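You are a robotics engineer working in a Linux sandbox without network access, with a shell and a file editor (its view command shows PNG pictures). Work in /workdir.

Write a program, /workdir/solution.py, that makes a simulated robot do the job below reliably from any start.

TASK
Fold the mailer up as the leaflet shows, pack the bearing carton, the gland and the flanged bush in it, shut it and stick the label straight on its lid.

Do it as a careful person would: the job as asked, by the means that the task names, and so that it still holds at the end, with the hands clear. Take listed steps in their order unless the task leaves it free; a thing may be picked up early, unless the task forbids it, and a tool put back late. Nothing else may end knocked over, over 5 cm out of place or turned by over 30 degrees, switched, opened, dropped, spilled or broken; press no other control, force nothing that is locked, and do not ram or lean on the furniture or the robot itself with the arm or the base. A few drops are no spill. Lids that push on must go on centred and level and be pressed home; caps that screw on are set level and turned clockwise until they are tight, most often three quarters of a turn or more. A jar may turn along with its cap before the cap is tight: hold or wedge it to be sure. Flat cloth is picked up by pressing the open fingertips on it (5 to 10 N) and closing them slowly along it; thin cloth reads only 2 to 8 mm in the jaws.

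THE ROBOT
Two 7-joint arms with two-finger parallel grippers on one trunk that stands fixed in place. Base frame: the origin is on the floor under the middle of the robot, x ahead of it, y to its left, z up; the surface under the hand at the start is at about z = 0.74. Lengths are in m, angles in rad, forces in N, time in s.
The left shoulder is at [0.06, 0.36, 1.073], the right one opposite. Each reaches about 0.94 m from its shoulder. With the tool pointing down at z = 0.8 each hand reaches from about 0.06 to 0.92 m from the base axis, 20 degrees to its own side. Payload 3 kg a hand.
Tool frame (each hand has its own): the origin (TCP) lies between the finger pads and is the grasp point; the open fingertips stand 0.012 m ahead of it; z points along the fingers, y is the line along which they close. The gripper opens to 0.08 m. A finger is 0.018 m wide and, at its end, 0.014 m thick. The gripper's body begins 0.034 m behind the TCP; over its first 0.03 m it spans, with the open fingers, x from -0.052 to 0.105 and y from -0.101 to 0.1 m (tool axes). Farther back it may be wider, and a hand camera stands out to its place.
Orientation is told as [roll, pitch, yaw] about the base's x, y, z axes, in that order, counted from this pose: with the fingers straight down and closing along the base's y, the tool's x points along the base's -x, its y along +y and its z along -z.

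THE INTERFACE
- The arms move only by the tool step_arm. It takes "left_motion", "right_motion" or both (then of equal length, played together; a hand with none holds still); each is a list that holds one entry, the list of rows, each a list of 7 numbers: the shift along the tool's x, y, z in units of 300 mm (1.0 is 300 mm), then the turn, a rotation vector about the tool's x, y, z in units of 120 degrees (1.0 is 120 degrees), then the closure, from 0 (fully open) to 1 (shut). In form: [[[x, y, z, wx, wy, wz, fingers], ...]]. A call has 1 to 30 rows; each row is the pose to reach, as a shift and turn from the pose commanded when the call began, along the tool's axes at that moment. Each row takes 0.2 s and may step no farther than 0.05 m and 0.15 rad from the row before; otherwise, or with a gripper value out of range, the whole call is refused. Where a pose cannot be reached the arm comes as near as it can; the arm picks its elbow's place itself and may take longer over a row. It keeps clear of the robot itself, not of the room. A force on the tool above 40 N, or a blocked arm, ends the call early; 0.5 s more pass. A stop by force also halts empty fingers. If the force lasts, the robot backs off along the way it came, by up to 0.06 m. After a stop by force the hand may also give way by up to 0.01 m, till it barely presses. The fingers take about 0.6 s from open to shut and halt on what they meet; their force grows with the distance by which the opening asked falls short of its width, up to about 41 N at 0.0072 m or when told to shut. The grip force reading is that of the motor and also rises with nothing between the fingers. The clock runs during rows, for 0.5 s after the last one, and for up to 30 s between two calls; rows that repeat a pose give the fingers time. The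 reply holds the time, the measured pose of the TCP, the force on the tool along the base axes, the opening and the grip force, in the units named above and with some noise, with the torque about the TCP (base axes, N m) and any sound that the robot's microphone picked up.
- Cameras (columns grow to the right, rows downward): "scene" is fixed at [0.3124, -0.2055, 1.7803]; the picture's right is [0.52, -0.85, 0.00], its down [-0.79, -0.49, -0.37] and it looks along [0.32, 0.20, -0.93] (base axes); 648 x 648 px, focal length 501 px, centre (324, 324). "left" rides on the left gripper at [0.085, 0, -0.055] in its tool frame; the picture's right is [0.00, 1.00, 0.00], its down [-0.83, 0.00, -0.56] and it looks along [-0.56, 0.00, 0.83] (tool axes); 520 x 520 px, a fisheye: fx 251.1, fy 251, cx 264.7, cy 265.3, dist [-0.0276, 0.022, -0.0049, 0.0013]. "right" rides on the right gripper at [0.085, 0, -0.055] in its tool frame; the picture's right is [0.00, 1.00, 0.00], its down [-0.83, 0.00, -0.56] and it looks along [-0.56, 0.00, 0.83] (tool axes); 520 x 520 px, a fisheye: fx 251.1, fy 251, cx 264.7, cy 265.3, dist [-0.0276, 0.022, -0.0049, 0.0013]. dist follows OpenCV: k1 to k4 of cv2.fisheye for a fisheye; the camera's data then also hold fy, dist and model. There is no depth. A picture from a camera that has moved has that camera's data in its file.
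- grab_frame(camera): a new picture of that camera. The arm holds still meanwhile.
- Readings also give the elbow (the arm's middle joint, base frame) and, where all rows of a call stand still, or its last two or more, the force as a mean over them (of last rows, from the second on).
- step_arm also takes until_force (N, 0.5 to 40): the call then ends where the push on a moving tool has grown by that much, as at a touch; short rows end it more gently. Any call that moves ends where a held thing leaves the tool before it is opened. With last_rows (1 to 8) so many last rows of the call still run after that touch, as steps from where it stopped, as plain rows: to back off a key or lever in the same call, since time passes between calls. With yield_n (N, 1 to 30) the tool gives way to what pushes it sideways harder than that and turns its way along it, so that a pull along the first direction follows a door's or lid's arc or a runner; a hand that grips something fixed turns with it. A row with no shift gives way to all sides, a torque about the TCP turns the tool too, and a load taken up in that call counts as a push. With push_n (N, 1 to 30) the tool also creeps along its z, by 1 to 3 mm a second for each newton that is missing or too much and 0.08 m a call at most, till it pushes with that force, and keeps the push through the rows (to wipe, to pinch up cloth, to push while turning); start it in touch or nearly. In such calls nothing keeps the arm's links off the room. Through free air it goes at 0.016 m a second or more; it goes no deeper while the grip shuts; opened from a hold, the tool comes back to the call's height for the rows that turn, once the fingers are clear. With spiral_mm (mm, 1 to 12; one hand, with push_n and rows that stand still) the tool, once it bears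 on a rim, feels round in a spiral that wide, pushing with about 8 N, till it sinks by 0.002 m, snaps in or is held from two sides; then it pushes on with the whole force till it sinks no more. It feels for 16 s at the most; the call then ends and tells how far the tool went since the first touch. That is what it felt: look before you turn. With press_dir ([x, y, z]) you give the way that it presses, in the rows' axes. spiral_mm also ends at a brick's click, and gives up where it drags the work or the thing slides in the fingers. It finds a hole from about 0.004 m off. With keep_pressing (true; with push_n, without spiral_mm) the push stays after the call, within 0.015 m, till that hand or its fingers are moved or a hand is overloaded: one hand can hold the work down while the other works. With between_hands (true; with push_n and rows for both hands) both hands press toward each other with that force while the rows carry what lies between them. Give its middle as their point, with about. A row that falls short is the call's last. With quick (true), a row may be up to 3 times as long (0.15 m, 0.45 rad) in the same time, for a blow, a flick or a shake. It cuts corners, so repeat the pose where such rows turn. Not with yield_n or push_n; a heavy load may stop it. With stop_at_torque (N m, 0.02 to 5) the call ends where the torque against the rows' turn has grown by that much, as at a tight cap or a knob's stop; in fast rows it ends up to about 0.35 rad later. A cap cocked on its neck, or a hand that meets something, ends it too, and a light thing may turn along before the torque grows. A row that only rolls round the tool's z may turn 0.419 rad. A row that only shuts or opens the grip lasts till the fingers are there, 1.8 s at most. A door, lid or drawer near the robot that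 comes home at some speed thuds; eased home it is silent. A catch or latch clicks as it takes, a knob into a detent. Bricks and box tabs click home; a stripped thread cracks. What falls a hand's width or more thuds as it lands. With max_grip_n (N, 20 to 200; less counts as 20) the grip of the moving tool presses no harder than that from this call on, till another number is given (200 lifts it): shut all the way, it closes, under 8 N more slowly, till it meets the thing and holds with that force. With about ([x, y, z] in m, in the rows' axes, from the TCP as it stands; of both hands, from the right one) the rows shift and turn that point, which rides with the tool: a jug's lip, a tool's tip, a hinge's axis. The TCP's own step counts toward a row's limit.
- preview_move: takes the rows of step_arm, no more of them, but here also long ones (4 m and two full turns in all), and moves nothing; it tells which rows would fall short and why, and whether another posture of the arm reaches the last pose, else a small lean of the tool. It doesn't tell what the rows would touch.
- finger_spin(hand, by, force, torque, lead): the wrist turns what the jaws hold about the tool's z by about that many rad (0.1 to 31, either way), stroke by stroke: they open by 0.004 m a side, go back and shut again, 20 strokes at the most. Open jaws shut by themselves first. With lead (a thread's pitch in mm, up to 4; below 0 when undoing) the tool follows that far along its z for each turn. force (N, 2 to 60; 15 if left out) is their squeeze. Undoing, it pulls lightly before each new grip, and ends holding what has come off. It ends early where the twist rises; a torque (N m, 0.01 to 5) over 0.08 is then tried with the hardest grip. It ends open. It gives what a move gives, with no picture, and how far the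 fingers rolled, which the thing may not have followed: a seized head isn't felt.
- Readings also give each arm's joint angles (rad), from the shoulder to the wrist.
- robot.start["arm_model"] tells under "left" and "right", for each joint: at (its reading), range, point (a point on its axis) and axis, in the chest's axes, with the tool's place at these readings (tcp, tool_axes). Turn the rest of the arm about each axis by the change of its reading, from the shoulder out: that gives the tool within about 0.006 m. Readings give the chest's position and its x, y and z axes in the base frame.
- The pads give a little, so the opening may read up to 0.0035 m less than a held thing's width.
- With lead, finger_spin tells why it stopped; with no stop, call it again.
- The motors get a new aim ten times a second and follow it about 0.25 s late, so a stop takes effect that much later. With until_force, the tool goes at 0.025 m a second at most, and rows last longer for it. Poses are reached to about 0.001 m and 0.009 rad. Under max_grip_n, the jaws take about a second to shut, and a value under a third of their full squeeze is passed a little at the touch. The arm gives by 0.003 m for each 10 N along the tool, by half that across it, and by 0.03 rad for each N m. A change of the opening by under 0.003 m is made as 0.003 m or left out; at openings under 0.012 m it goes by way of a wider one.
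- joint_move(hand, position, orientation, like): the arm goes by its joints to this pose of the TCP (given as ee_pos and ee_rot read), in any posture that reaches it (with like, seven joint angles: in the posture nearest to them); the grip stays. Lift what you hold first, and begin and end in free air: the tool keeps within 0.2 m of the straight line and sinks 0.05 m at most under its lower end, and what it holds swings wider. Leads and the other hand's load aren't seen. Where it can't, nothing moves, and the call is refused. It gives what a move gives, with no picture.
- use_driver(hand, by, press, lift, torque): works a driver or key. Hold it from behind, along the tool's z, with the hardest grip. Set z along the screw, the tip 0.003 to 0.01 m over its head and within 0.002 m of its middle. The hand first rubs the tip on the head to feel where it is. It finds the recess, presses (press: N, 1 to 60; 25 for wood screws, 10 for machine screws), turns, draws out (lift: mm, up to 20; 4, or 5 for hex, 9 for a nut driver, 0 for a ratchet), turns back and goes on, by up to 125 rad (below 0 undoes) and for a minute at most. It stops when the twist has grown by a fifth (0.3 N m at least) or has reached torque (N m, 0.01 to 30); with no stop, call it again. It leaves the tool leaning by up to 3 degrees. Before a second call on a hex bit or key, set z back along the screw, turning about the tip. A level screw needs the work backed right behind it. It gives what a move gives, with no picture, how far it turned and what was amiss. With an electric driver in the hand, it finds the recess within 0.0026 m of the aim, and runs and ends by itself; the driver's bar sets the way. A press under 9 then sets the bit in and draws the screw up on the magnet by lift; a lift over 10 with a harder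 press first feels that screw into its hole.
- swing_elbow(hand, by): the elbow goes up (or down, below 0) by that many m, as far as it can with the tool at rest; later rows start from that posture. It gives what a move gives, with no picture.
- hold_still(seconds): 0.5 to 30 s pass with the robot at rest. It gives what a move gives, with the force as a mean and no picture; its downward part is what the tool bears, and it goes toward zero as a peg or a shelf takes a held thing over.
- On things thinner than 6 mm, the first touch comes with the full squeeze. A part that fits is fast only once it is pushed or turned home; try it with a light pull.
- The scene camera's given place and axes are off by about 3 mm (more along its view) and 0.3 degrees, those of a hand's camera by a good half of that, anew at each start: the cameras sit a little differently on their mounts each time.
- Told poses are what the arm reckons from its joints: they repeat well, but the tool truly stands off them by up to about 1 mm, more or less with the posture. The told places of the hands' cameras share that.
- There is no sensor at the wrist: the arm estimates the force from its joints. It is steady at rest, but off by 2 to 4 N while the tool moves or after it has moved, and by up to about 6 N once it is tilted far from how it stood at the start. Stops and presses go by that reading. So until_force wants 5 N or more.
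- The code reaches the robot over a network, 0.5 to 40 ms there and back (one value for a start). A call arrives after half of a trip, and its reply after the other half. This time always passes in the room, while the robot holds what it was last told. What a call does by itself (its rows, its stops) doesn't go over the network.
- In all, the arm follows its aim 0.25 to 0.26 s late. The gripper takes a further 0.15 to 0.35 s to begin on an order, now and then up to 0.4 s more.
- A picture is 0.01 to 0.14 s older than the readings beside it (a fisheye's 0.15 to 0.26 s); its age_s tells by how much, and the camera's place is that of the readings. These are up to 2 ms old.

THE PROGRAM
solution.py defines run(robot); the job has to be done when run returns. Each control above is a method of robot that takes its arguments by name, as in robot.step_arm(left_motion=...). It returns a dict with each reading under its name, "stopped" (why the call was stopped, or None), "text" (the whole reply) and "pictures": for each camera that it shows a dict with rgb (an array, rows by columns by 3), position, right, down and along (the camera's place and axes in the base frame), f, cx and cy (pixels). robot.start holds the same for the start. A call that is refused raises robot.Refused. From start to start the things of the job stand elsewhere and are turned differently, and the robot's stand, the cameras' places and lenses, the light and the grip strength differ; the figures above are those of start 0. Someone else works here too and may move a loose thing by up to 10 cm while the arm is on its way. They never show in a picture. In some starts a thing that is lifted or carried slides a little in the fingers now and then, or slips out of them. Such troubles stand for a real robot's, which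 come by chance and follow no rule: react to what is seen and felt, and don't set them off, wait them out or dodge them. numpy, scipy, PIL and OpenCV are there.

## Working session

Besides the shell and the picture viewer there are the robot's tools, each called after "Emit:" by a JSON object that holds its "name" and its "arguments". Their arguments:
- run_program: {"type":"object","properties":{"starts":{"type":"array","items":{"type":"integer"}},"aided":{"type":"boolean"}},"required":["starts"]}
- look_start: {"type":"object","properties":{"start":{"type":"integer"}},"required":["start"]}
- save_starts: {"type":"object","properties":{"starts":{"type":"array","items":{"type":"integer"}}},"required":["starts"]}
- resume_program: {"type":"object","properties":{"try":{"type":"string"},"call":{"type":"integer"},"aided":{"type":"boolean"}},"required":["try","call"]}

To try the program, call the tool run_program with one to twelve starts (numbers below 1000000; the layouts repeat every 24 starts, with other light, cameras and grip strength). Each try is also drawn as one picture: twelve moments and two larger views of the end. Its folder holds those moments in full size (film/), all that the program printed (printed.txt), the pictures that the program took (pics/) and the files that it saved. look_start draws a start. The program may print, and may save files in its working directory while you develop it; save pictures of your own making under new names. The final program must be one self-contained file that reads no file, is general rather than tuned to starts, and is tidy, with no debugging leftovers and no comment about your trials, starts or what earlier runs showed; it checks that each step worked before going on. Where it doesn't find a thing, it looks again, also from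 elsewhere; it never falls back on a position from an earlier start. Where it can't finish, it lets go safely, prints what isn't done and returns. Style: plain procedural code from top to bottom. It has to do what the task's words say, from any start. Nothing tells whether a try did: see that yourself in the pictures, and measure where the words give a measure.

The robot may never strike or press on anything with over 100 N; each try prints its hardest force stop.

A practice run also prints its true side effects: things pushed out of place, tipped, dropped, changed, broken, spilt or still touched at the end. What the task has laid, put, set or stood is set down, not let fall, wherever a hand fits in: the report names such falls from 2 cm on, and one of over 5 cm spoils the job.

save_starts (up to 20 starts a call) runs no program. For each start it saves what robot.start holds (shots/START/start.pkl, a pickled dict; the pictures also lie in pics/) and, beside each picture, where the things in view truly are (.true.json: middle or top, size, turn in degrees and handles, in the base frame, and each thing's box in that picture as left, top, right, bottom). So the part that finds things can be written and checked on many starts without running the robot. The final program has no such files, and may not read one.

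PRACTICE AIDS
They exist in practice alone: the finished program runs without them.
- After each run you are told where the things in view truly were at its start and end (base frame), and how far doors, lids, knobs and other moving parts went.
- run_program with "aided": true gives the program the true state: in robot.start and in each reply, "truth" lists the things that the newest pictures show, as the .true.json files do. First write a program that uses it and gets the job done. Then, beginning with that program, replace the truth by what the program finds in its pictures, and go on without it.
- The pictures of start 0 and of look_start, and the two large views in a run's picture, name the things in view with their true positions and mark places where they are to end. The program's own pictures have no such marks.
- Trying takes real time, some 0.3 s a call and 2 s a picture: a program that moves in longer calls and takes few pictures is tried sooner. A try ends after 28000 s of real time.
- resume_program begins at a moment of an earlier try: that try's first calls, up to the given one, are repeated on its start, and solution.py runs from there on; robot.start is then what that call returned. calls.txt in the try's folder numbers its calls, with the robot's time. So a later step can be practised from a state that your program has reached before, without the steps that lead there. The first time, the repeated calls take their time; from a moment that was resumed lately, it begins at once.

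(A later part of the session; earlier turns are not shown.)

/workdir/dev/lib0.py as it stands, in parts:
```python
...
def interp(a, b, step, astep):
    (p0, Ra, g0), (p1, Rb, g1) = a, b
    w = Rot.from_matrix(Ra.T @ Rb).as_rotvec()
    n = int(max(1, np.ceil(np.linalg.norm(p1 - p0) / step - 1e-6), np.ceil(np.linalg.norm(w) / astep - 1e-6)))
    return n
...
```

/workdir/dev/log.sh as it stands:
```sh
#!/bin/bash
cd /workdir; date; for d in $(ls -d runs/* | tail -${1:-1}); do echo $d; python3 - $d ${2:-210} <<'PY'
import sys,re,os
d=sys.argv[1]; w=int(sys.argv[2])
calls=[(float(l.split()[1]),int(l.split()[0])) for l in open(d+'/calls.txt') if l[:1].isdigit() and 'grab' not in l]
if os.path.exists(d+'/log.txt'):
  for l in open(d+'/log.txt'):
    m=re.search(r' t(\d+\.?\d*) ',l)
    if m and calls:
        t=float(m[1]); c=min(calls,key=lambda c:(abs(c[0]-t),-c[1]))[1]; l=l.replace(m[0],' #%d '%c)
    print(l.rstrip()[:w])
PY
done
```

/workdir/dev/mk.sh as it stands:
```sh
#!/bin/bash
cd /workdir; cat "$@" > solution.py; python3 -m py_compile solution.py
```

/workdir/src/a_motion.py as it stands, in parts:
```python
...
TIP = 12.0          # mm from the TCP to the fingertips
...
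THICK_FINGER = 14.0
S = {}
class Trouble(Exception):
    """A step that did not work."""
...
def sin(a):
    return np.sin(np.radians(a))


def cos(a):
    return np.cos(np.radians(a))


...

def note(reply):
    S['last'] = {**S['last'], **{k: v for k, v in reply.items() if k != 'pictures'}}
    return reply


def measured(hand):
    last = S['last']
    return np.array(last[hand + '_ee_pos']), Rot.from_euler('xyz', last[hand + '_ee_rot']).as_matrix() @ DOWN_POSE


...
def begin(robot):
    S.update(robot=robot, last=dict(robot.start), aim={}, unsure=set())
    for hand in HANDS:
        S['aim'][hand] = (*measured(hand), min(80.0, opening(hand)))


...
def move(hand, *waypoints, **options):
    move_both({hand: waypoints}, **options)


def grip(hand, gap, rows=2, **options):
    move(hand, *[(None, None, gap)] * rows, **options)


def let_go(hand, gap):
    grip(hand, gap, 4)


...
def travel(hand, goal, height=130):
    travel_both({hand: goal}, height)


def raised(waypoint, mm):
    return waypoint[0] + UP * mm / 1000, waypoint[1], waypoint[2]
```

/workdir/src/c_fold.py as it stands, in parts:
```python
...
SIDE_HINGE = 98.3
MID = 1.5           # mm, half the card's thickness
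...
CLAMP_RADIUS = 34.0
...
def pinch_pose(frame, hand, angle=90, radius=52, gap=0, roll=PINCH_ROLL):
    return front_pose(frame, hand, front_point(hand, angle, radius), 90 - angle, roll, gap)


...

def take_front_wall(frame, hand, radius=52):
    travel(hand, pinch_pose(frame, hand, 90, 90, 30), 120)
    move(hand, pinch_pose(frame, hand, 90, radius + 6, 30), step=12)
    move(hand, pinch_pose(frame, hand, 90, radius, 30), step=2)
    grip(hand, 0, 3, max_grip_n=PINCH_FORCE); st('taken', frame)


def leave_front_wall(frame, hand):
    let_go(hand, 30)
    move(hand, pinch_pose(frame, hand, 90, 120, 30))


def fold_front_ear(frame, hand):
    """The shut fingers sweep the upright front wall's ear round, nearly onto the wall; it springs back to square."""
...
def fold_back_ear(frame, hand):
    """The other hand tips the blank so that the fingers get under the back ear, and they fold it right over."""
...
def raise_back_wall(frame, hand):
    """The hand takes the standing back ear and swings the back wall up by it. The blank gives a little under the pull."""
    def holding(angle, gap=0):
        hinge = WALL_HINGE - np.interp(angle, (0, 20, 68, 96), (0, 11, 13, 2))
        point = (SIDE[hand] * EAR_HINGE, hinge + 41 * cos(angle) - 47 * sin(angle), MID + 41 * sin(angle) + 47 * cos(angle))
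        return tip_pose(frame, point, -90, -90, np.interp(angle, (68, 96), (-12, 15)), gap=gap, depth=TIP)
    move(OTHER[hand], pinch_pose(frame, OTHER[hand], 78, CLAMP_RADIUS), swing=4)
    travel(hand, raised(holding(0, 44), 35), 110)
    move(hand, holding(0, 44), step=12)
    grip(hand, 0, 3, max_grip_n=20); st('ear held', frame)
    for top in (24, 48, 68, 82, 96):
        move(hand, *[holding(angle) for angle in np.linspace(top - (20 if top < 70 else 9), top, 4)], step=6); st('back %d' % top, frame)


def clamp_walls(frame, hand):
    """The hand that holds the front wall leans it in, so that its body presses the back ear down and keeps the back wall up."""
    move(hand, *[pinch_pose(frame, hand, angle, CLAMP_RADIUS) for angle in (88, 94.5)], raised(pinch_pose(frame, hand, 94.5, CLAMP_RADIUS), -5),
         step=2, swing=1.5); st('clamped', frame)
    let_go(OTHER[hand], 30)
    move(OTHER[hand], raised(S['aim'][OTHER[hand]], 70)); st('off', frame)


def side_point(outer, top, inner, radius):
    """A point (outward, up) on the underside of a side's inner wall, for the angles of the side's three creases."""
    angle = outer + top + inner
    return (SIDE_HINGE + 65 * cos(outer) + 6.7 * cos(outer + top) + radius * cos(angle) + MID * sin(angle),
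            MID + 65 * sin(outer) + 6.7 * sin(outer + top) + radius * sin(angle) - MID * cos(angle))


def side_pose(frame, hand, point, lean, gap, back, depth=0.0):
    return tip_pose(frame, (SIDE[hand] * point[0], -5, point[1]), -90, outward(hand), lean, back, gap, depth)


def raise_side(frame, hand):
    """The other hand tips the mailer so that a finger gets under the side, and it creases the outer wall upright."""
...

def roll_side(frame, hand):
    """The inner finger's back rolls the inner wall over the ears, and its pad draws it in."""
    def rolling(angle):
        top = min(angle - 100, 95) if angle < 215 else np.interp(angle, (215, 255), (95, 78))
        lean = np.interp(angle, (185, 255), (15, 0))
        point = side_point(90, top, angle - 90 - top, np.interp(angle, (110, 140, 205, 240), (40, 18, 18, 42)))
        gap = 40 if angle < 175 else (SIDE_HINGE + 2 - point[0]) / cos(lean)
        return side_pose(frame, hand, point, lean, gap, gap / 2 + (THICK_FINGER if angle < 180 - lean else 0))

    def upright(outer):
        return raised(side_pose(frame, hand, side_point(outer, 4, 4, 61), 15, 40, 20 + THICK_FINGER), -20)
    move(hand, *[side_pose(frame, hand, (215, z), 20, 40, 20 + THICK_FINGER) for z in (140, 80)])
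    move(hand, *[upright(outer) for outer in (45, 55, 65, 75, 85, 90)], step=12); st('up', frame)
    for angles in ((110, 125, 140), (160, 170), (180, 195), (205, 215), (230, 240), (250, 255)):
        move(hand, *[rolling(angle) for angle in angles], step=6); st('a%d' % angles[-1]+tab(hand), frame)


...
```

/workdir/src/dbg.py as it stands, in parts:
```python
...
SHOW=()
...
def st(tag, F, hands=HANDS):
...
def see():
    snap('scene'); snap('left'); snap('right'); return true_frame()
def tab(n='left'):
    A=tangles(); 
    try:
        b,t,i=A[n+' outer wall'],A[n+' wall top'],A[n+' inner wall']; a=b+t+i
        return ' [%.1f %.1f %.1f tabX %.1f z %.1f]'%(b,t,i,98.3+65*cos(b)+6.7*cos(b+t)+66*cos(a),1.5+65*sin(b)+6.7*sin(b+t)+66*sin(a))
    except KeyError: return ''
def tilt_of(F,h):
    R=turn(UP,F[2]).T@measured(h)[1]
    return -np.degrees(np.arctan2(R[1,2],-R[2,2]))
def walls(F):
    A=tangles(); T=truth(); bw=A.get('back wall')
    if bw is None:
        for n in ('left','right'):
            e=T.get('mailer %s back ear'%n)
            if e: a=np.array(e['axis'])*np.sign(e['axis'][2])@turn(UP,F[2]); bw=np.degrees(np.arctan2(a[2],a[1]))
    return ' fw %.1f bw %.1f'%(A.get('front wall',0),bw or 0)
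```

```bash
cd /workdir && dev/log.sh 1 250
```

```text
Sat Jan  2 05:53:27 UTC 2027
runs/075_start4
start [90.4 68.0 8.6 tabX 27.3 z 83.8] tilt 2.54 fw 88.4 bw 90.0 #162 L(-97.3 -4.3 80.9) F(-3 -1 4) g40.0 R(76.0 -58.7 34.3) F(5 -4 16) g6.3 M(0.0 0.0 0.0) lbe=90 lfe=90
closed [90.4 67.6 112.4 tabX 92.1 z 3.0] tilt 2.57 fw 87.3 bw 90.0 #164 L(-96.6 -5.1 43.2) F(-2 2 2) g10.0 R(75.5 -57.8 34.3) F(5 -4 14) g6.0 M(-1.2 1.5 0.4) tilt1 lbe=90 lfe=90
squeezed [90.4 68.5 111.5 tabX 92.1 z 2.9] tilt 2.57 fw 87.3 bw 90.0 #165 L(-96.6 -5.2 43.0) F(-2 0 3) g10.3 R(75.4 -57.7 34.2) F(3 -3 13) g6.0 M(-1.3 1.4 0.4) tilt1 lbe=90 lfe=90
z26 [90.4 69.8 110.2 tabX 92.0 z 2.8] tilt 2.57 fw 87.3 bw 90.0 #166 L(-97.2 -5.1 40.5) F(-4 -1 9) g10.5 R(74.8 -57.7 34.2) F(2 -2 13) g6.0 M(-1.8 1.4 0.4) lbe=90 lfe=90
z23 [90.4 69.9 110.1 tabX 92.0 z 2.8] tilt 2.57 fw 87.3 bw 90.0 #167 L(-97.2 -5.1 40.5) F(-5 -3 17) g10.5 R(74.8 -57.7 34.2) F(2 -1 12) g6.0 M(-1.8 1.4 0.4) lbe=90 lfe=90
z20 [90.4 72.6 107.5 tabX 92.0 z 2.5] tilt 2.63 fw 87.3 bw 90.0 #168 L(-97.2 -5.1 40.2) F(-5 -4 23) g10.5 R(74.8 -57.7 34.2) F(1 -1 12) g6.0 M(-1.8 1.4 0.4) lbe=90 lfe=90
open [89.8 73.9 105.2 tabX 90.8 z 2.4] tilt 2.63 fw 87.2 bw 90.0 #170 L(-97.3 -5.2 40.3) F(-1 -1 1) g35.5 R(74.8 -57.7 34.2) F(1 -1 13) g6.0 M(-1.9 1.4 0.4) lbe=90 lfe=90
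end [89.8 74.6 104.5 tabX 90.8 z 2.3] tilt 2.67 fw 86.8 bw 90.6 #175 L(-95.4 -5.8 120.2) F(-1 -0 2) g35.5 R(76.3 -60.3 34.1) F(0 -1 12) g5.7 M(0.0 0.0 0.0) lfe=90
```

```bash
cd /workdir && cat > src/t1.py <<'EOF'
def main():
    global SHOW; SHOW=('lbe','lfe')
    hand='left'; holder='right'
    F=see()
    def s(tag): st(tag+tab(hand)+' tilt %.2f'%tilt_of(F,holder)+walls(F),F)
    s('start')
    def pressing(z): return side_pose(F, hand, (95.5, z-TIP), 0, 24, 0)
    move(hand,pressing(39),step=3); s('over')
    for z in (35,33,31,29,27):
        move(hand, *[pressing(z)]*2, step=2); s('z%d'%z)
    move(hand, pressing(38),step=3); s('up')
    move(hand, raised(S['aim'][hand], 80)); F=see(); s('end')
    let_go(holder,30); move(holder, raised(S['aim'][holder], 80)); F=see(); s('free')
EOF
dev/mk.sh src/a_motion.py src/b_carry.py src/c_fold.py src/dbg.py src/t1.py
```

```text
(no output)
```

Emit:
{"name": "resume_program", "arguments": {"try": "075_start4", "call": 170, "aided": true}}

```text
start 4: the program ran to its end; ended at 251 s after 25 calls; force stops 0; side effects: none; picture: runs/076_start4/film.png
truly, at the start (base frame, m): mailer middle [0.451, -0.084, 0.741], turned -91.0 degrees; bearing carton middle [0.571, 0.138, 0.748], turned 106.0 degrees; mailer inside top [0.455, -0.084, 0.743], turned -91.0 degrees; gland middle [0.397, 0.25, 0.748], turned 152.0 degrees; flanged bush middle [0.311, 0.153, 0.749], turned 173.0 degrees; label middle [0.534, -0.365, 0.815], turned -95.0 degrees; mailer right inner wall middle [0.447, -0.286, 0.741], turned to 0.0 degrees (shut 90.0, open 0.0); mailer right wall top middle [0.447, -0.25, 0.741], turned to 0.0 degrees (shut 90.0, open 0.0); label feeder middle [0.576, -0.369, 0.777], turned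 -95.0 degrees; mailer right outer wall middle [0.448, -0.215, 0.741], turned to -0.0 degrees (shut 90.0, open 0.0); mailer right back ear middle [0.539, -0.207, 0.741], turned to 0.0 degrees (shut 90.0, open 0.0); mailer left lid wing middle [0.636, 0.023, 0.741], turned to 0.0 degrees (shut 90.0, open 0.0); mailer left back ear middle [0.544, 0.036, 0.741], turned to 0.0 degrees (shut 90.0, open 0.0); mailer left inner wall middle [0.456, 0.118, 0.741], turned to 0.0 degrees (shut 90.0, open 0.0); mailer right front ear middle [0.358, -0.203, 0.741], turned to -0.0 degrees (shut 90.0, open 0.0); mailer left wall top middle [0.455, 0.083, 0.741], turned to 0.0 degrees (shut 90.0, open 0.0)
truly, at the end (base frame, m): mailer middle [0.451, 0.066, 0.741], turned -90.0 degrees; bearing carton middle [0.61, 0.299, 0.748], turned 106.0 degrees; mailer inside top [0.455, 0.066, 0.743], turned -90.0 degrees; gland middle [0.409, 0.42, 0.748], turned 152.0 degrees; flanged bush middle [0.529, 0.38, 0.749], turned 173.0 degrees; label middle [0.534, -0.365, 0.815], turned -95.0 degrees; mailer left wall top middle [0.451, 0.161, 0.807], turned to 88.5 degrees (shut 90.0, open 0.0); mailer left lid wing middle [0.509, 0.177, 0.865], turned to 0.9 degrees (shut 90.0, open 0.0); mailer right front ear middle [0.416, -0.03, 0.774], turned to 88.0 degrees (shut 90.0, open 0.0); mailer left inner wall middle [0.451, 0.157, 0.775], turned to 90.8 degrees (shut 90.0, open 0.0); mailer left outer wall middle [0.451, 0.165, 0.774], turned to 89.6 degrees (shut 90.0, open 0.0); mailer left front ear middle [0.417, 0.161, 0.774], turned to 89.5 degrees (shut 90.0, open 0.0); mailer left back ear middle [0.484, 0.161, 0.772], turned to 89.5 degrees (shut 90.0, open 0.0); mailer front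 wall middle [0.39, 0.066, 0.774], turned to 87.4 degrees (shut 90.0, open 0.0); mailer lid middle [0.509, 0.066, 0.864], turned to 0.2 degrees (shut 90.0, open 0.0); mailer right back ear middle [0.483, -0.029, 0.772], turned to 89.3 degrees (shut 90.0, open 0.0)
truly, parts that move: mailer right inner wall turns from 90 (shut) to 0 (open) degrees: 0 at the start, 0 to 0 on the way, 0 at the end; mailer right wall top turns from 90 (shut) to 0 (open) degrees: 0 at the start, 0 to 0.4 on the way, 0.4 at the end; mailer right outer wall turns from 90 (shut) to 0 (open) degrees: -0 at the start, -0 to 0.9 on the way, 0.6 at the end; mailer right back ear turns from 90 (shut) to 0 (open) degrees: 0 at the start, 0 to 90.8 on the way, 89.3 at the end; mailer left lid wing turns from 90 (shut) to 0 (open) degrees: 0 at the start, 0 to 0.9 on the way, 0.9 at the end; mailer left back ear turns from 90 (shut) to 0 (open) degrees: 0 at the start, 0 to 90 on the way, 89.5 at the end; mailer left inner wall turns from 90 (shut) to 0 (open) degrees: 0 at the start, 0 to 112.4 on the way, 90.8 at the end; mailer right front ear turns from 90 (shut) to 0 (open) degrees: -0 at the start, -0 to 88.1 on the way, 88 at the end
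```

```bash
cd /workdir && dev/log.sh 1 250
```

```text
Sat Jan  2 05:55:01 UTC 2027
runs/076_start4
start [89.8 74.3 104.8 tabX 90.8 z 2.3] tilt 2.55 fw 87.2 bw 90.2 #174 L(-95.3 -5.9 40.6) F(-1 -1 1) g35.5 R(76.0 -59.6 34.1) F(1 -1 13) g6.0 M(0.0 0.0 0.0) lfe=90
over [89.8 74.5 104.6 tabX 90.8 z 2.3] tilt 2.55 fw 86.9 bw 90.5 #176 L(-95.7 -4.8 39.5) F(1 -1 2) g25.5 R(76.0 -59.9 34.1) F(-0 -1 13) g5.7 M(0.0 0.0 -0.0) lfe=90
z35 [89.7 76.9 102.3 tabX 90.9 z 2.1] tilt 2.55 fw 86.8 bw 90.6 #177 L(-95.5 -5.3 35.2) F(-1 -3 2) g25.5 R(76.1 -60.0 34.0) F(-0 -1 13) g5.7 M(0.1 0.0 -0.0) lfe=90
z33 [89.8 80.8 98.5 tabX 90.9 z 1.6] tilt 2.67 fw 86.8 bw 90.6 #178 L(-95.2 -5.2 34.8) F(-1 -3 7) g25.5 R(76.1 -60.0 34.0) F(-0 -1 13) g5.7 M(0.1 0.0 -0.0) lfe=90 heard: click, click
z31 [90.3 80.8 98.5 tabX 90.9 z 1.5] tilt 2.67 fw 86.8 bw 90.6 #179 L(-94.5 -5.4 34.5) F(-1 -3 12) g25.5 R(76.1 -60.0 34.0) F(-1 -1 13) g5.7 M(0.2 0.0 -0.0) lfe=90
z29 [90.0 86.6 93.8 tabX 92.1 z 0.9] tilt 2.61 fw 86.8 bw 90.6 #180 L(-94.8 -4.9 33.8) F(-3 -4 13) g25.5 R(76.1 -60.0 34.0) F(-1 -1 12) g5.7 M(0.1 0.0 -0.0) lfe=90
z27 [90.1 89.4 91.0 tabX 92.1 z 0.6] tilt 2.67 fw 86.8 bw 90.6 #181 L(-94.5 -4.9 33.4) F(-1 -5 18) g25.5 R(76.1 -60.0 34.1) F(-1 -0 12) g5.7 M(0.1 0.0 -0.0) lfe=90
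up [89.6 88.5 90.8 tabX 90.8 z 0.7] tilt 2.56 fw 86.8 bw 90.6 #182 L(-95.4 -5.4 37.8) F(-1 -1 0) g25.5 R(76.1 -60.0 34.0) F(-0 -1 13) g5.7 M(0.1 0.0 -0.0) lfe=90
end [89.6 88.5 90.8 tabX 90.8 z 0.7] tilt 2.56 fw 86.9 bw 90.6 #187 L(-95.6 -5.3 117.0) F(-0 -1 0) g25.5 R(76.2 -60.0 34.1) F(-1 0 13) g5.7 M(0.0 0.0 0.0) lfe=90
free [89.6 88.5 90.8 tabX 90.8 z 0.7] tilt 4.55 fw 87.4 bw 90.6 #194 L(-96.1 -5.0 117.8) F(-0 -3 1) g25.5 R(77.2 -61.9 106.2) F(2 4 -1) g29.7 M(0.0 0.0 0.0) lbe=90 lfe=90
```

```bash
cd /workdir && python3 - <<'EOF'
s=open('src/c_fold.py').read()
i=s.index('def roll_side')
s=s[:i]+'''def loosen_clamp(frame, hand):
    """The clamping fingers open a little, so that the front wall leans out of the way of the side's top."""
    move(hand, *[(*raised(S['aim'][hand], -2)[:2], 11)] * 4, step=2); st('loose' + walls(frame), frame)


def rolling_pose(frame, hand, angle):
    """The inner finger's back, and then its pad, on the inner wall that has been rolled over by this angle in all."""
    top = min(angle - 98, 98)
    lean = np.interp(angle, (185, 245), (15, -4))
    point = side_point(90, top, angle - 90 - top, np.interp(angle, (110, 140, 205, 240), (40, 18, 18, 46)))
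    gap = 40 if angle < 175 else (SIDE_HINGE + 2 - point[0] + max(0, (point[1] - 66) * sin(lean))) / cos(lean)
    return side_pose(frame, hand, point, lean, gap, gap / 2 + (THICK_FINGER if angle < 180 - lean else 0))


def squeezing_pose(frame, hand, inner, z, gap=None):
    """The inner fingertip low on the inner wall, the outer finger's root on the outer wall's top."""
    width = max(11, (SIDE_HINGE + MID - inner) * cos(7) + (67 - z) * sin(7))
    return side_pose(frame, hand, (inner, z), -7, width if gap is None else gap, width / 2)


def roll_side(frame, hand):
    """The fingers roll the inner wall over the ears, draw its tabs to their slots, and the palm presses them in till they click."""
    def upright(outer):
        return raised(side_pose(frame, hand, side_point(outer, 4, 4, 61), 15, 40, 20 + THICK_FINGER), -20)

    def palm(z):
        return side_pose(frame, hand, (95.5, z - TIP), 0, 24, 0)
    move(hand, *[side_pose(frame, hand, (215, z), 20, 40, 20 + THICK_FINGER) for z in (140, 80)])
    move(hand, *[upright(outer) for outer in (45, 55, 65, 75, 85, 90)], step=12); st('up', frame)
    move(hand, *[rolling_pose(frame, hand, angle) for angle in (110, 125, 140, 160, 170)], step=8); st('a170' + tab(hand) + walls(frame), frame)
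    way = [rolling_pose(frame, hand, angle) for angle in (180, 190, 200, 215, 230, 240, 247)]
    for _ in range(4):
        drawing = [squeezing_pose(frame, hand, *at) for at in ((80, 24), (85, 27), (89, 29), (92, 30), (93, 30, 0), (93, 30, 0), (93, 30, 0))]
        move(hand, *way, *drawing, step=7, max_grip_n=200); st('closed' + tab(hand) + walls(frame), frame)
        grip(hand, 0, 2, max_grip_n=20)
        move(hand, *[squeezing_pose(frame, hand, 93, 20, 0)] * 2, step=2); st('pushed' + tab(hand) + walls(frame), frame)
        move(hand, squeezing_pose(frame, hand, 93, 25, 0), step=3)
        let_go(hand, 24); st('open' + tab(hand) + walls(frame), frame)
        move(hand, palm(38), palm(27), palm(27), palm(38), step=2); st('palm' + tab(hand) + walls(frame), frame)
        if clicks():
            move(hand, raised(S['aim'][hand], 80)); st('off', frame)
            return
        way = []
    raise Trouble('the tabs of the %s side did not click' % hand)
'''
s=s.replace("for top in (24, 48, 68, 82, 96):\n        move(hand, *[holding(angle) for angle in np.linspace(top - (20 if top < 70 else 9), top, 4)], step=6); st('back %d' % top, frame)",
"move(hand, *[holding(angle) for angle in (*range(4, 97, 4), 96, 92)], step=6); st('back up' + walls(frame), frame)")
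s=s.replace("st('clamped', frame)","st('clamped' + walls(frame), frame)").replace("70)); st('off', frame)","70)); st('off' + walls(frame), frame)")
s=s.replace('''def take_front_wall(frame, hand, radius=52):
    travel(hand, pinch_pose(frame, hand, 90, 90, 30), 120)
    move(hand, pinch_pose(frame, hand, 90, radius + 6, 30), step=12)
    move(hand, pinch_pose(frame, hand, 90, radius, 30), step=2)''','''def take_front_wall(frame, hand, radius=52, angle=90):
    travel(hand, pinch_pose(frame, hand, angle, 90, 30), 120)
    move(hand, pinch_pose(frame, hand, angle, radius + 6, 30), step=12)
    move(hand, pinch_pose(frame, hand, angle, radius, 30), step=2)''')
open('src/c_fold.py','w').write(s)
s=open('src/a_motion.py').read()
s=s.replace('''def note(reply):
''','''def note(reply):
    S['clicks'] += sum(line.count('click') for line in reply['text'].split('\\n') if line.startswith('heard'))
''').replace("aim={}, unsure=set())","aim={}, unsure=set(), clicks=0)")
s=s.replace('''def measured(hand):''','''def clicks():
    """How many clicks were heard since this was last asked."""
    count, S['clicks'] = S['clicks'], 0
    return count


def measured(hand):''')
open('src/a_motion.py','w').write(s)
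EOF
cat > src/t1.py <<'EOF'
def main():
    global SHOW; SHOW=('lbe','lfe','rbe','rfe')
    F=see()
    take_front_wall(F,'right',CLAMP_RADIUS); leave_front_wall(F,'left'); F=see(); st('seen',F)
    fold_front_ear(F,'left')
    fold_back_ear(F,'left'); F=see(); st('seen',F)
    raise_back_wall(F,'left')
    clamp_walls(F,'right'); F=see(); st('seen'+walls(F),F)
    raise_side(F,'left'); loosen_clamp(F,'right'); F=see(); st('seen'+walls(F),F)
    roll_side(F,'left'); F=see(); st('seen'+walls(F),F)
    take_front_wall(F,'left',45,87.5); leave_front_wall(F,'right'); F=see(); st('seen'+walls(F),F)
    raise_side(F,'right'); F=see(); st('seen'+walls(F),F)
    roll_side(F,'right'); leave_front_wall(F,'left'); F=see(); st('seen'+walls(F),F)
EOF
dev/mk.sh src/a_motion.py src/b_carry.py src/c_fold.py src/dbg.py src/t1.py
```

```text
(no output)
```

Emit:
{"name": "resume_program", "arguments": {"try": "060_start4", "call": 82, "aided": true}}

```text
start 4: the program ran to its end; ended at 257 s after 84 calls; force stops 0; side effects: sp box left inner is still touched; sp box right front ear is still touched; sp box right back ear is still touched; picture: runs/077_start4/film.png
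truly, at the start (base frame, m): mailer middle [0.451, -0.084, 0.741], turned -91.0 degrees; bearing carton middle [0.571, 0.138, 0.748], turned 106.0 degrees; mailer inside top [0.455, -0.084, 0.743], turned -91.0 degrees; gland middle [0.397, 0.25, 0.748], turned 152.0 degrees; flanged bush middle [0.311, 0.153, 0.749], turned 173.0 degrees; label middle [0.534, -0.365, 0.815], turned -95.0 degrees; mailer right inner wall middle [0.447, -0.286, 0.741], turned to 0.0 degrees (shut 90.0, open 0.0); mailer right wall top middle [0.447, -0.25, 0.741], turned to 0.0 degrees (shut 90.0, open 0.0); label feeder middle [0.576, -0.369, 0.777], turned -95.0 degrees; mailer right outer wall middle [0.448, -0.215, 0.741], turned to -0.0 degrees (shut 90.0, open 0.0); mailer right back ear middle [0.539, -0.207, 0.741], turned to 0.0 degrees (shut 90.0, open 0.0); mailer left lid wing middle [0.636, 0.023, 0.741], turned to 0.0 degrees (shut 90.0, open 0.0); mailer left back ear middle [0.544, 0.036, 0.741], turned to 0.0 degrees (shut 90.0, open 0.0); mailer left inner wall middle [0.456, 0.118, 0.741], turned to 0.0 degrees (shut 90.0, open 0.0); mailer right front ear middle [0.358, -0.203, 0.741], turned to -0.0 degrees (shut 90.0, open 0.0); mailer left wall top middle [0.455, 0.083, 0.741], turned to 0.0 degrees (shut 90.0, open 0.0)
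truly, at the end (base frame, m): mailer middle [0.452, 0.068, 0.742], turned -90.0 degrees; bearing carton middle [0.61, 0.299, 0.748], turned 106.0 degrees; mailer inside top [0.456, 0.068, 0.743], turned -90.0 degrees; gland middle [0.409, 0.42, 0.748], turned 152.0 degrees; flanged bush middle [0.529, 0.38, 0.749], turned 173.0 degrees; label middle [0.534, -0.365, 0.815], turned -95.0 degrees; mailer left outer wall middle [0.451, 0.167, 0.774], turned to 89.0 degrees (shut 90.0, open 0.0); mailer left inner wall middle [0.452, 0.153, 0.777], turned to 90.8 degrees (shut 90.0, open 0.0); mailer left front ear middle [0.415, 0.163, 0.775], turned to 89.4 degrees (shut 90.0, open 0.0); mailer left wall top middle [0.452, 0.164, 0.807], turned to 76.5 degrees (shut 90.0, open 0.0); mailer right front ear middle [0.416, -0.028, 0.775], turned to 86.5 degrees (shut 90.0, open 0.0); mailer left back ear middle [0.484, 0.164, 0.773], turned to 89.5 degrees (shut 90.0, open 0.0); mailer front wall middle [0.39, 0.068, 0.774], turned to 83.7 degrees (shut 90.0, open 0.0); mailer right outer wall middle [0.453, -0.063, 0.742], turned to 0.8 degrees (shut 90.0, open 0.0); mailer right back ear middle [0.485, -0.028, 0.772], turned to 86.8 degrees (shut 90.0, open 0.0); mailer left lid wing middle [0.509, 0.18, 0.865], turned to 1.3 degrees (shut 90.0, open 0.0)
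truly, parts that move: mailer right inner wall turns from 90 (shut) to 0 (open) degrees: 0 at the start, 0 to 0.3 on the way, 0.2 at the end; mailer right wall top turns from 90 (shut) to 0 (open) degrees: 0 at the start, 0 to 0.7 on the way, 0.7 at the end; mailer right outer wall turns from 90 (shut) to 0 (open) degrees: -0 at the start, -0 to 7.2 on the way, 0.8 at the end; mailer right back ear turns from 90 (shut) to 0 (open) degrees: 0 at the start, 0 to 90.5 on the way, 86.8 at the end; mailer left lid wing turns from 90 (shut) to 0 (open) degrees: 0 at the start, 0 to 1.3 on the way, 1.3 at the end; mailer left back ear turns from 90 (shut) to 0 (open) degrees: 0 at the start, 0 to 172 on the way, 89.5 at the end; mailer left inner wall turns from 90 (shut) to 0 (open) degrees: 0 at the start, 0 to 114.1 on the way, 90.8 at the end; mailer right front ear turns from 90 (shut) to 0 (open) degrees: -0 at the start, -0 to 88.5 on the way, 86.5 at the end
```

```bash
cd /workdir && dev/log.sh 1 250 | tail -n +12
```

```text
ear held #116 L(-94.6 99.7 48.3) F(-1 -0 2) g3.0 R(76.7 -67.4 34.5) F(2 3 0) g2.7 M(0.3 -1.2 -0.0) lbe=90 lfe=88 rfe=88
back up fw 78.2 bw 89.4 #118 L(-95.4 7.4 40.8) F(-4 2 2) g3.0 R(77.2 -68.2 34.4) F(5 -1 1) g2.7 M(0.1 -3.3 0.6) lbe=90 lfe=88 rbe=89 rfe=88
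clamped fw 92.3 bw 90.1 #119 L(-96.1 8.2 40.3) F(-3 1 0) g3.0 R(76.6 -58.6 34.8) F(8 -7 13) g2.7 M(-0.6 -2.0 0.6) lbe=90 lfe=88 rbe=89 rfe=88
off fw 92.3 bw 89.8 #121 L(-94.7 6.5 111.2) F(-1 -2 1) g30.0 R(75.2 -56.4 34.9) F(3 -1 7) g2.7 M(-1.5 1.3 0.1) lbe=89 lfe=88 rbe=90 rfe=88
seen fw 92.3 bw 90.0 #125 L(-93.1 5.1 111.2) F(0 -2 1) g30.0 R(76.7 -57.9 34.9) F(1 0 6) g2.7 M(0.0 0.0 0.0) lbe=89 lfe=88 rbe=90 rfe=88
tipped #128 L(-215.1 -4.8 60.4) F(-3 -3 -0) g80.0 R(81.1 -57.9 37.2) F(-1 -2 9) g2.7 M(2.2 -0.4 0.3) tilt7 lbe=89 lfe=88 rbe=90 rfe=88
under #129 L(-193.3 -5.5 57.1) F(-2 -3 1) g80.0 R(81.1 -57.9 37.2) F(-1 -3 9) g2.7 M(2.2 -0.4 0.3) tilt7 lbe=89 lfe=88 rbe=90 rfe=88
level #130 L(-184.6 -4.9 68.2) F(-3 -3 0) g80.0 R(76.9 -57.3 35.2) F(3 2 10) g2.7 M(-0.2 0.3 -0.1) lbe=89 lfe=88 rbe=90 rfe=88
raised #131 L(-57.3 -5.3 120.3) F(-4 -1 1) g80.0 R(76.9 -57.4 35.1) F(1 2 7) g2.7 M(-0.0 0.2 -0.0) lfe=89 rbe=90 rfe=88
rest #132 L(-201.2 -5.4 185.0) F(-1 -2 0) g80.0 R(76.9 -57.4 35.1) F(0 1 8) g2.7 M(-0.2 0.1 0.0) rbe=90 rfe=88
loose fw 84.4 bw 90.6 #133 L(-201.0 -5.4 185.0) F(-1 -2 -1) g80.0 R(76.3 -57.5 34.1) F(1 -2 13) g11.0 M(-0.1 1.3 -0.0) rbe=90 rfe=88
seen fw 84.4 bw 90.6 #137 L(-200.9 -6.8 185.0) F(-1 -2 -1) g80.0 R(76.4 -58.8 34.1) F(2 -1 13) g11.0 M(0.0 0.0 0.0) rbe=90 rfe=88
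up #140 L(-126.6 -5.0 116.5) F(-4 -2 -0) g39.8 R(76.5 -58.4 34.1) F(2 -1 13) g11.0 M(0.6 0.9 0.0) lbe=90 lfe=90 rbe=90 rfe=88
a170 [90.4 67.4 9.3 tabX 27.3 z 83.8] fw 84.3 bw 90.6 #141 L(-96.6 -5.1 81.2) F(-4 -1 5) g39.5 R(76.4 -58.4 34.1) F(2 -0 13) g11.0 M(0.6 0.9 0.0) lbe=90 lfe=90 rbe=90 rfe=88
closed [90.4 66.6 113.3 tabX 92.0 z 3.1] fw 84.2 bw 90.0 #142 L(-96.3 -5.1 43.9) F(2 1 2) g9.7 R(76.5 -58.3 34.1) F(3 0 12) g10.7 M(-0.9 0.9 -0.0) tilt1 lbe=90 lfe=90 rbe=89 rfe=88
pushed [90.4 70.4 109.6 tabX 92.0 z 2.7] fw 84.1 bw 90.0 #144 L(-97.0 -5.5 39.1) F(-4 -7 22) g10.5 R(76.3 -58.5 34.1) F(0 3 10) g10.7 M(-1.8 0.9 0.0) lbe=90 lfe=90 rbe=88 rfe=87
open [89.3 68.7 101.6 tabX 81.0 z 4.1] fw 84.1 bw 90.0 #146 L(-96.6 -5.7 39.7) F(2 -1 2) g24.3 R(76.3 -58.5 34.1) F(1 2 10) g10.7 M(-1.7 0.9 0.1) lbe=90 lfe=89 rbe=87 rfe=86
palm [89.0 77.8 89.2 tabX 76.9 z 4.0] fw 84.0 bw 90.0 #147 L(-95.0 -5.3 38.2) F(-1 0 1) g24.3 R(76.5 -58.5 34.2) F(1 1 11) g10.7 M(-1.7 1.0 0.0) lbe=90 lfe=89 rbe=87 rfe=86
closed [90.4 66.4 113.5 tabX 92.0 z 3.1] fw 84.0 bw 90.0 #148 L(-96.0 -5.3 44.2) F(2 -0 2) g10.0 R(77.4 -58.5 34.2) F(3 2 12) g11.0 M(-0.8 0.9 0.1) tilt1 lbe=90 lfe=90 rbe=87 rfe=87
pushed [90.4 69.2 110.8 tabX 92.0 z 2.8] fw 84.0 bw 90.0 #150 L(-97.0 -5.3 40.1) F(-5 -4 22) g10.5 R(76.4 -58.5 34.2) F(1 3 11) g10.7 M(-1.5 0.9 0.1) lbe=90 lfe=90 rbe=87 rfe=87
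open [89.3 68.1 102.4 tabX 81.2 z 4.1] fw 84.0 bw 90.0 #152 L(-96.7 -5.6 39.8) F(1 -1 1) g24.5 R(76.5 -58.5 34.2) F(1 2 12) g10.7 M(-1.5 0.9 0.1) lbe=90 lfe=89 rbe=87 rfe=86
palm [89.0 76.8 90.4 tabX 77.2 z 4.0] fw 83.9 bw 90.0 #153 L(-95.1 -4.8 37.9) F(-1 -3 0) g24.5 R(76.5 -58.5 34.2) F(1 2 12) g10.7 M(-1.8 0.9 0.1) lbe=90 lfe=89 rbe=87 rfe=86
closed [90.4 66.3 113.6 tabX 92.0 z 3.1] fw 83.7 bw 90.0 #154 L(-96.3 -5.1 43.7) F(0 -1 3) g10.0 R(77.2 -58.4 34.4) F(0 1 12) g11.0 M(-0.9 1.1 0.1) tilt1 lbe=90 lfe=90 rbe=87 rfe=87
pushed [90.4 73.3 106.9 tabX 92.1 z 2.4] fw 83.7 bw 90.0 #156 L(-96.7 -5.2 40.8) F(-3 -9 26) g10.5 R(76.4 -58.7 34.2) F(-3 2 12) g11.0 M(-1.3 1.1 0.2) lbe=90 lfe=90 rbe=87 rfe=87
open [89.9 69.4 109.3 tabX 90.5 z 2.9] fw 83.7 bw 90.0 #158 L(-96.5 -5.4 41.0) F(-1 -0 -1) g24.0 R(76.4 -58.7 34.2) F(-2 1 12) g11.0 M(-1.3 1.0 0.2) lbe=90 lfe=90 rbe=87 rfe=87
palm [89.9 69.4 109.2 tabX 90.4 z 2.9] fw 83.6 bw 90.6 #159 L(-95.0 -5.3 37.8) F(-1 -1 -0) g24.0 R(76.5 -59.0 34.4) F(-1 1 12) g10.7 M(-1.3 1.0 0.2) lbe=90 lfe=90 rbe=87 rfe=86
closed [90.4 65.8 114.1 tabX 92.1 z 3.2] fw 83.9 bw 90.0 #160 L(-95.8 -5.3 43.9) F(0 -0 2) g10.0 R(77.5 -58.3 34.3) F(-0 1 11) g10.7 M(-0.4 1.2 0.3) tilt1 lbe=90 lfe=90 rbe=87 rfe=87
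pushed [90.4 69.0 111.0 tabX 92.0 z 2.9] fw 83.8 bw 90.0 #162 L(-96.6 -5.3 40.5) F(-2 -5 24) g10.5 R(76.5 -58.5 34.4) F(-2 3 11) g10.7 M(-1.2 1.1 0.2) lbe=90 lfe=90 rbe=87 rfe=87
open [89.3 67.2 102.8 tabX 80.7 z 4.3] fw 83.8 bw 90.6 #164 L(-96.2 -5.7 40.8) F(-0 -3 1) g24.3 R(76.5 -58.6 34.4) F(-1 2 12) g10.7 M(-1.3 0.8 0.5) lbe=90 lfe=89 rbe=87 rfe=87
palm [89.0 76.6 90.8 tabX 77.4 z 4.0] fw 83.7 bw 90.6 #165 L(-94.7 -5.7 37.4) F(-1 -1 -0) g24.3 R(76.6 -58.7 34.4) F(-1 2 13) g10.7 M(-1.3 1.0 0.4) lbe=90 lfe=89 rbe=87 rfe=86
TROUBLE the tabs of the left side did not click
```

```bash
cd /workdir && cat > src/t1.py <<'EOF'
def main():
    global SHOW; SHOW=('lbe','lfe')
    hand='left'; holder='right'
    F=see()
    def s(tag): st(tag+tab(hand)+walls(F),F)
    way = [rolling_pose(F, hand, angle) for angle in (180, 190, 200, 215, 230, 240, 247)]
    move(hand, *way, *[squeezing_pose(F, hand, *at) for at in ((80, 24), (84, 26), (87, 27), (88.5, 27), (88.5, 27))], step=7, max_grip_n=200); s('drawn')
    def sq(z,gap): return squeezing_pose(F, hand, 92, z, gap)
    g=S['aim'][hand][2]
    move(hand, sq(21.5,g), sq(21.5,g), step=2); s('preload')
    grip(hand,0,3); s('shut')
    for z in (18,15):
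        move(hand, sq(z,0), sq(z,0), step=2); s('z%d'%z)
    move(hand, *[sq(14,22)]*4, step=2); s('opened')
    move(hand, sq(28,22), step=3); s('up')
    move(hand, raised(S['aim'][hand], 80)); F=see(); s('end')
EOF
dev/mk.sh src/a_motion.py src/b_carry.py src/c_fold.py src/dbg.py src/t1.py
```

```text
(no output)
```

Emit:
{"name": "resume_program", "arguments": {"try": "077_start4", "call": 141, "aided": true}}

```text
start 4: the program ran to its end; ended at 215 s after 9 calls; force stops 1, the hardest at 40 N; side effects: sp box left side is still touched; sp box left inner is still touched; sp box right back ear is still touched; picture: runs/078_start4/film.png
truly, at the start (base frame, m): mailer middle [0.451, -0.084, 0.741], turned -91.0 degrees; bearing carton middle [0.571, 0.138, 0.748], turned 106.0 degrees; mailer inside top [0.455, -0.084, 0.743], turned -91.0 degrees; gland middle [0.397, 0.25, 0.748], turned 152.0 degrees; flanged bush middle [0.311, 0.153, 0.749], turned 173.0 degrees; label middle [0.534, -0.365, 0.815], turned -95.0 degrees; mailer right inner wall middle [0.447, -0.286, 0.741], turned to 0.0 degrees (shut 90.0, open 0.0); mailer right wall top middle [0.447, -0.25, 0.741], turned to 0.0 degrees (shut 90.0, open 0.0); label feeder middle [0.576, -0.369, 0.777], turned -95.0 degrees; mailer right outer wall middle [0.448, -0.215, 0.741], turned to -0.0 degrees (shut 90.0, open 0.0); mailer right back ear middle [0.539, -0.207, 0.741], turned to 0.0 degrees (shut 90.0, open 0.0); mailer left lid wing middle [0.636, 0.023, 0.741], turned to 0.0 degrees (shut 90.0, open 0.0); mailer left back ear middle [0.544, 0.036, 0.741], turned to 0.0 degrees (shut 90.0, open 0.0); mailer left inner wall middle [0.456, 0.118, 0.741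], turned to 0.0 degrees (shut 90.0, open 0.0); mailer right front ear middle [0.358, -0.203, 0.741], turned to -0.0 degrees (shut 90.0, open 0.0); mailer left wall top middle [0.455, 0.083, 0.741], turned to 0.0 degrees (shut 90.0, open 0.0)
truly, at the end (base frame, m): mailer middle [0.453, 0.066, 0.742], turned -90.0 degrees; bearing carton middle [0.61, 0.299, 0.748], turned 106.0 degrees; gland middle [0.409, 0.42, 0.748], turned 152.0 degrees; flanged bush middle [0.529, 0.38, 0.749], turned 173.0 degrees; label middle [0.534, -0.365, 0.815], turned -95.0 degrees; mailer left inner wall middle [0.453, 0.158, 0.778], turned to 111.0 degrees (shut 90.0, open 0.0); mailer left outer wall middle [0.453, 0.164, 0.775], turned to 90.4 degrees (shut 90.0, open 0.0); mailer left wall top middle [0.453, 0.161, 0.809], turned to 69.0 degrees (shut 90.0, open 0.0); mailer right front ear middle [0.417, -0.03, 0.776], turned to 87.8 degrees (shut 90.0, open 0.0); mailer left front ear middle [0.417, 0.161, 0.776], turned to 90.0 degrees (shut 90.0, open 0.0); mailer left back ear middle [0.487, 0.161, 0.774], turned to 89.9 degrees (shut 90.0, open 0.0); mailer front wall middle [0.391, 0.066, 0.774], turned to 83.0 degrees (shut 90.0, open 0.0); mailer right outer wall middle [0.453, -0.065, 0.741], turned to 0.2 degrees (shut 90.0, open 0.0); mailer right back ear middle [0.487, -0.029, 0.774], turned to 89.4 degrees (shut 90.0, open 0.0); mailer left lid wing middle [0.516, 0.177, 0.865], turned to 1.3 degrees (shut 90.0, open 0.0); mailer right wall top middle [0.453, -0.101, 0.742], turned to 0.6 degrees (shut 90.0, open 0.0)
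truly, parts that move: mailer right inner wall turns from 90 (shut) to 0 (open) degrees: 0 at the start, 0 to 0.3 on the way, 0.2 at the end; mailer right wall top turns from 90 (shut) to 0 (open) degrees: 0 at the start, 0 to 0.7 on the way, 0.6 at the end; mailer right outer wall turns from 90 (shut) to 0 (open) degrees: -0 at the start, -0 to 7.2 on the way, 0.2 at the end; mailer right back ear turns from 90 (shut) to 0 (open) degrees: 0 at the start, 0 to 90.5 on the way, 89.4 at the end; mailer left lid wing turns from 90 (shut) to 0 (open) degrees: 0 at the start, 0 to 1.3 on the way, 1.3 at the end; mailer left back ear turns from 90 (shut) to 0 (open) degrees: 0 at the start, 0 to 172 on the way, 89.9 at the end; mailer left inner wall turns from 90 (shut) to 0 (open) degrees: 0 at the start, 0 to 111 on the way, 111 at the end; mailer right front ear turns from 90 (shut) to 0 (open) degrees: -0 at the start, -0 to 88.5 on the way, 87.8 at the end
```

```bash
cd /workdir && dev/log.sh 1 250
```

```text
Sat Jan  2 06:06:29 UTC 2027
runs/078_start4
drawn [89.3 74.0 98.1 tabX 82.8 z 3.2] fw 84.1 bw 90.6 #147 L(-93.7 -5.3 40.3) F(5 0 0) g17.3 R(76.0 -59.8 34.3) F(1 -1 12) g10.7 M(-0.8 0.0 -0.0) lbe=90 lfe=89
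preload [89.4 73.7 98.7 tabX 83.2 z 3.1] fw 83.9 bw 90.6 #148 L(-94.3 -4.7 38.7) F(7 -3 12) g17.3 R(76.0 -60.0 34.4) F(1 -0 13) g10.7 M(-1.3 0.3 -0.3) lbe=90 lfe=89
STOP stopped in row 1 (right hand): the force on the tool passed its limit at 40 N (the reading [] [[0.967, 0.386, -0.41, 2.543, 0.178, 0.309, 0.405], [0.365, 0.464, 0.372, 2.475, -0.073, 0.154, -0.803]]
TROUBLE a move was stopped: stopped in row 1 (right hand): the force on the tool passed its limit at 40 N (the readings are from after the stop); the commanded pose is now the measured one
```

```bash
cd /workdir && cat > src/t1.py <<'EOF'
def main():
    global SHOW; SHOW=('lbe','lfe')
    hand='left'; holder='right'
    F=see()
    def s(tag): st(tag+tab(hand)+walls(F),F)
    way = [rolling_pose(F, hand, angle) for angle in (180, 190, 200, 215, 230, 240, 247)]
    move(hand, *way, *[squeezing_pose(F, hand, *at) for at in ((79, 22), (82, 22), (85, 22.5), (88, 23), (91, 23), (92, 23, 8), (92, 23, 5), (92, 23, 0), (92, 23, 0))], step=7, max_grip_n=40); s('drawn')
    def sq(z,gap): return squeezing_pose(F, hand, 92, z, gap)
    grip(hand,0,2,max_grip_n=20); s('20N')
    for z in (18,15):
        move(hand, sq(z,0), sq(z,0), step=2); s('z%d'%z)
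    move(hand, *[sq(14,22)]*4, step=2); s('opened')
    move(hand, sq(28,22), step=3); s('up')
    move(hand, raised(S['aim'][hand], 80)); F=see(); s('end')
EOF
dev/mk.sh src/a_motion.py src/b_carry.py src/c_fold.py src/dbg.py src/t1.py
```

```text
(no output)
```

Emit:
{"name": "resume_program", "arguments": {"try": "077_start4", "call": 141, "aided": true}}

```text
start 4: the program ran to its end; ended at 218 s after 11 calls; force stops 1, the hardest at 50 N; side effects: sp box left roll is still touched; picture: runs/079_start4/film.png
truly, at the start (base frame, m): mailer middle [0.451, -0.084, 0.741], turned -91.0 degrees; bearing carton middle [0.571, 0.138, 0.748], turned 106.0 degrees; mailer inside top [0.455, -0.084, 0.743], turned -91.0 degrees; gland middle [0.397, 0.25, 0.748], turned 152.0 degrees; flanged bush middle [0.311, 0.153, 0.749], turned 173.0 degrees; label middle [0.534, -0.365, 0.815], turned -95.0 degrees; mailer right inner wall middle [0.447, -0.286, 0.741], turned to 0.0 degrees (shut 90.0, open 0.0); mailer right wall top middle [0.447, -0.25, 0.741], turned to 0.0 degrees (shut 90.0, open 0.0); label feeder middle [0.576, -0.369, 0.777], turned -95.0 degrees; mailer right outer wall middle [0.448, -0.215, 0.741], turned to -0.0 degrees (shut 90.0, open 0.0); mailer right back ear middle [0.539, -0.207, 0.741], turned to 0.0 degrees (shut 90.0, open 0.0); mailer left lid wing middle [0.636, 0.023, 0.741], turned to 0.0 degrees (shut 90.0, open 0.0); mailer left back ear middle [0.544, 0.036, 0.741], turned to 0.0 degrees (shut 90.0, open 0.0); mailer left inner wall middle [0.456, 0.118, 0.741], turned to 0.0 degrees (shut 90.0, open 0.0); mailer right front ear middle [0.358, -0.203, 0.741], turned to -0.0 degrees (shut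 90.0, open 0.0); mailer left wall top middle [0.455, 0.083, 0.741], turned to 0.0 degrees (shut 90.0, open 0.0)
truly, at the end (base frame, m): mailer middle [0.453, 0.066, 0.742], turned -90.0 degrees; bearing carton middle [0.61, 0.299, 0.748], turned 106.0 degrees; gland middle [0.409, 0.42, 0.748], turned 152.0 degrees; flanged bush middle [0.529, 0.38, 0.749], turned 173.0 degrees; label middle [0.534, -0.365, 0.815], turned -95.0 degrees; mailer left inner wall middle [0.453, 0.157, 0.775], turned to 97.2 degrees (shut 90.0, open 0.0); mailer left outer wall middle [0.453, 0.164, 0.774], turned to 89.6 degrees (shut 90.0, open 0.0); mailer left front ear middle [0.418, 0.161, 0.774], turned to 89.5 degrees (shut 90.0, open 0.0); mailer right front ear middle [0.418, -0.03, 0.774], turned to 88.2 degrees (shut 90.0, open 0.0); mailer left wall top middle [0.453, 0.161, 0.807], turned to 82.1 degrees (shut 90.0, open 0.0); mailer left back ear middle [0.486, 0.161, 0.773], turned to 89.5 degrees (shut 90.0, open 0.0); mailer front wall middle [0.392, 0.066, 0.774], turned to 86.5 degrees (shut 90.0, open 0.0); mailer right outer wall middle [0.453, -0.065, 0.742], turned to 0.2 degrees (shut 90.0, open 0.0); mailer right back ear middle [0.486, -0.029, 0.773], turned to 89.4 degrees (shut 90.0, open 0.0); mailer left lid wing middle [0.513, 0.177, 0.865], turned to 1.3 degrees (shut 90.0, open 0.0); mailer right wall top middle [0.453, -0.101, 0.742], turned to 0.7 degrees (shut 90.0, open 0.0)
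truly, parts that move: mailer right inner wall turns from 90 (shut) to 0 (open) degrees: 0 at the start, 0 to 0 on the way, 0 at the end; mailer right wall top turns from 90 (shut) to 0 (open) degrees: 0 at the start, 0 to 0.7 on the way, 0.7 at the end; mailer right outer wall turns from 90 (shut) to 0 (open) degrees: -0 at the start, -0 to 0.5 on the way, 0.2 at the end; mailer right back ear turns from 90 (shut) to 0 (open) degrees: 0 at the start, 0 to 91.2 on the way, 89.4 at the end; mailer left lid wing turns from 90 (shut) to 0 (open) degrees: 0 at the start, 0 to 1.3 on the way, 1.3 at the end; mailer left back ear turns from 90 (shut) to 0 (open) degrees: 0 at the start, 0 to 90.3 on the way, 89.5 at the end; mailer left inner wall turns from 90 (shut) to 0 (open) degrees: 0 at the start, 0 to 111.2 on the way, 97.2 at the end; mailer right front ear turns from 90 (shut) to 0 (open) degrees: -0 at the start, -0 to 88.8 on the way, 88.2 at the end
```

```bash
cd /workdir && dev/log.sh 1 250
```

```text
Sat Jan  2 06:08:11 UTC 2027
runs/079_start4
drawn [90.4 68.8 111.2 tabX 92.0 z 2.9] fw 83.3 bw 88.9 #147 L(-94.9 -4.8 38.7) F(3 -1 7) g10.3 R(75.9 -59.9 34.6) F(2 2 13) g10.7 M(0.4 0.3 0.2) lbe=90 lfe=90
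20N [90.4 69.6 110.4 tabX 92.0 z 2.8] fw 83.3 bw 88.9 #148 L(-94.9 -4.8 38.7) F(3 -1 8) g10.5 R(75.9 -59.9 34.5) F(2 2 12) g10.7 M(0.4 0.3 0.2) lbe=90 lfe=90
z18 [90.4 71.6 108.5 tabX 92.1 z 2.6] fw 83.3 bw 88.9 #149 L(-94.9 -4.8 38.5) F(0 -5 22) g10.5 R(75.9 -59.9 34.6) F(2 2 12) g10.7 M(0.4 0.3 0.2) lbe=90 lfe=90
z15 [90.4 79.3 101.0 tabX 92.1 z 1.7] fw 83.3 bw 88.9 #150 L(-94.8 -5.1 37.1) F(-1 -7 26) g10.5 R(75.9 -59.8 34.6) F(2 2 12) g11.0 M(0.4 0.3 0.2) lbe=90 lfe=90
STOP stopped in row 3 (left hand): the force on the tool passed its limit at 50 N (the readings [] [[0.958, 0.396, -0.396, 2.546, 0.185, 0.288, 0.398], [0.365, 0.466, 0.372, 2.477, -0.072, 0.143, -0.799]]
TROUBLE a move was stopped: stopped in row 3 (left hand): the force on the tool passed its limit at 50 N (the readings are from after the stop); the commanded pose is now the measured one
```

```bash
cd /workdir && python3 - <<'EOF'
s=open('src/c_fold.py').read()
i=s.index("        drawing = [squeezing_pose")
j=s.index("        if clicks():")
s=s[:i]+'''        drawing = [(79, 22), (82, 22), (85, 22.5), (88, 23), (91, 23), (92, 23, 8), (92, 23, 5), (92, 23, 0), (92, 23, 0)]
        move(hand, *way, *[squeezing_pose(frame, hand, *at) for at in drawing], step=7, max_grip_n=40); st('closed' + tab(hand) + walls(frame), frame)
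        move(hand, *[squeezing_pose(frame, hand, 92, z, 0) for z in (23, 23, 15, 15, 15, 22.5)], step=2, max_grip_n=20); st('pushed' + tab(hand) + walls(frame), frame)
        move(hand, *[palm(z) for z in (35, 35, 35, 35, 27.5, 27.5, 38)], step=2); st('palm' + tab(hand) + walls(frame), frame)
'''+s[j:]
s=s.replace("[:2], 11)] * 4","[:2], 8)] * 4").replace("96, 92)]","96, 92, 89)]")
open('src/c_fold.py','w').write(s)
EOF
cat > src/t1.py <<'EOF'
def main():
    global SHOW; SHOW=('lbe','lfe','rbe','rfe')
    F=see()
    take_front_wall(F,'right',CLAMP_RADIUS); leave_front_wall(F,'left'); F=see(); st('seen',F)
    fold_front_ear(F,'left')
    fold_back_ear(F,'left'); F=see(); st('seen',F)
    raise_back_wall(F,'left')
    clamp_walls(F,'right'); F=see(); st('seen'+walls(F),F)
    raise_side(F,'left'); loosen_clamp(F,'right'); F=see(); st('seen'+walls(F),F)
    roll_side(F,'left'); F=see(); st('seen'+walls(F),F)
    take_front_wall(F,'left',45,87.5); leave_front_wall(F,'right'); F=see(); st('seen'+walls(F),F)
    raise_side(F,'right'); F=see(); st('seen'+walls(F),F)
    roll_side(F,'right'); leave_front_wall(F,'left'); F=see(); st('seen'+walls(F),F)
EOF
dev/mk.sh src/a_motion.py src/b_carry.py src/c_fold.py src/dbg.py src/t1.py
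```

```text
(no output)
```

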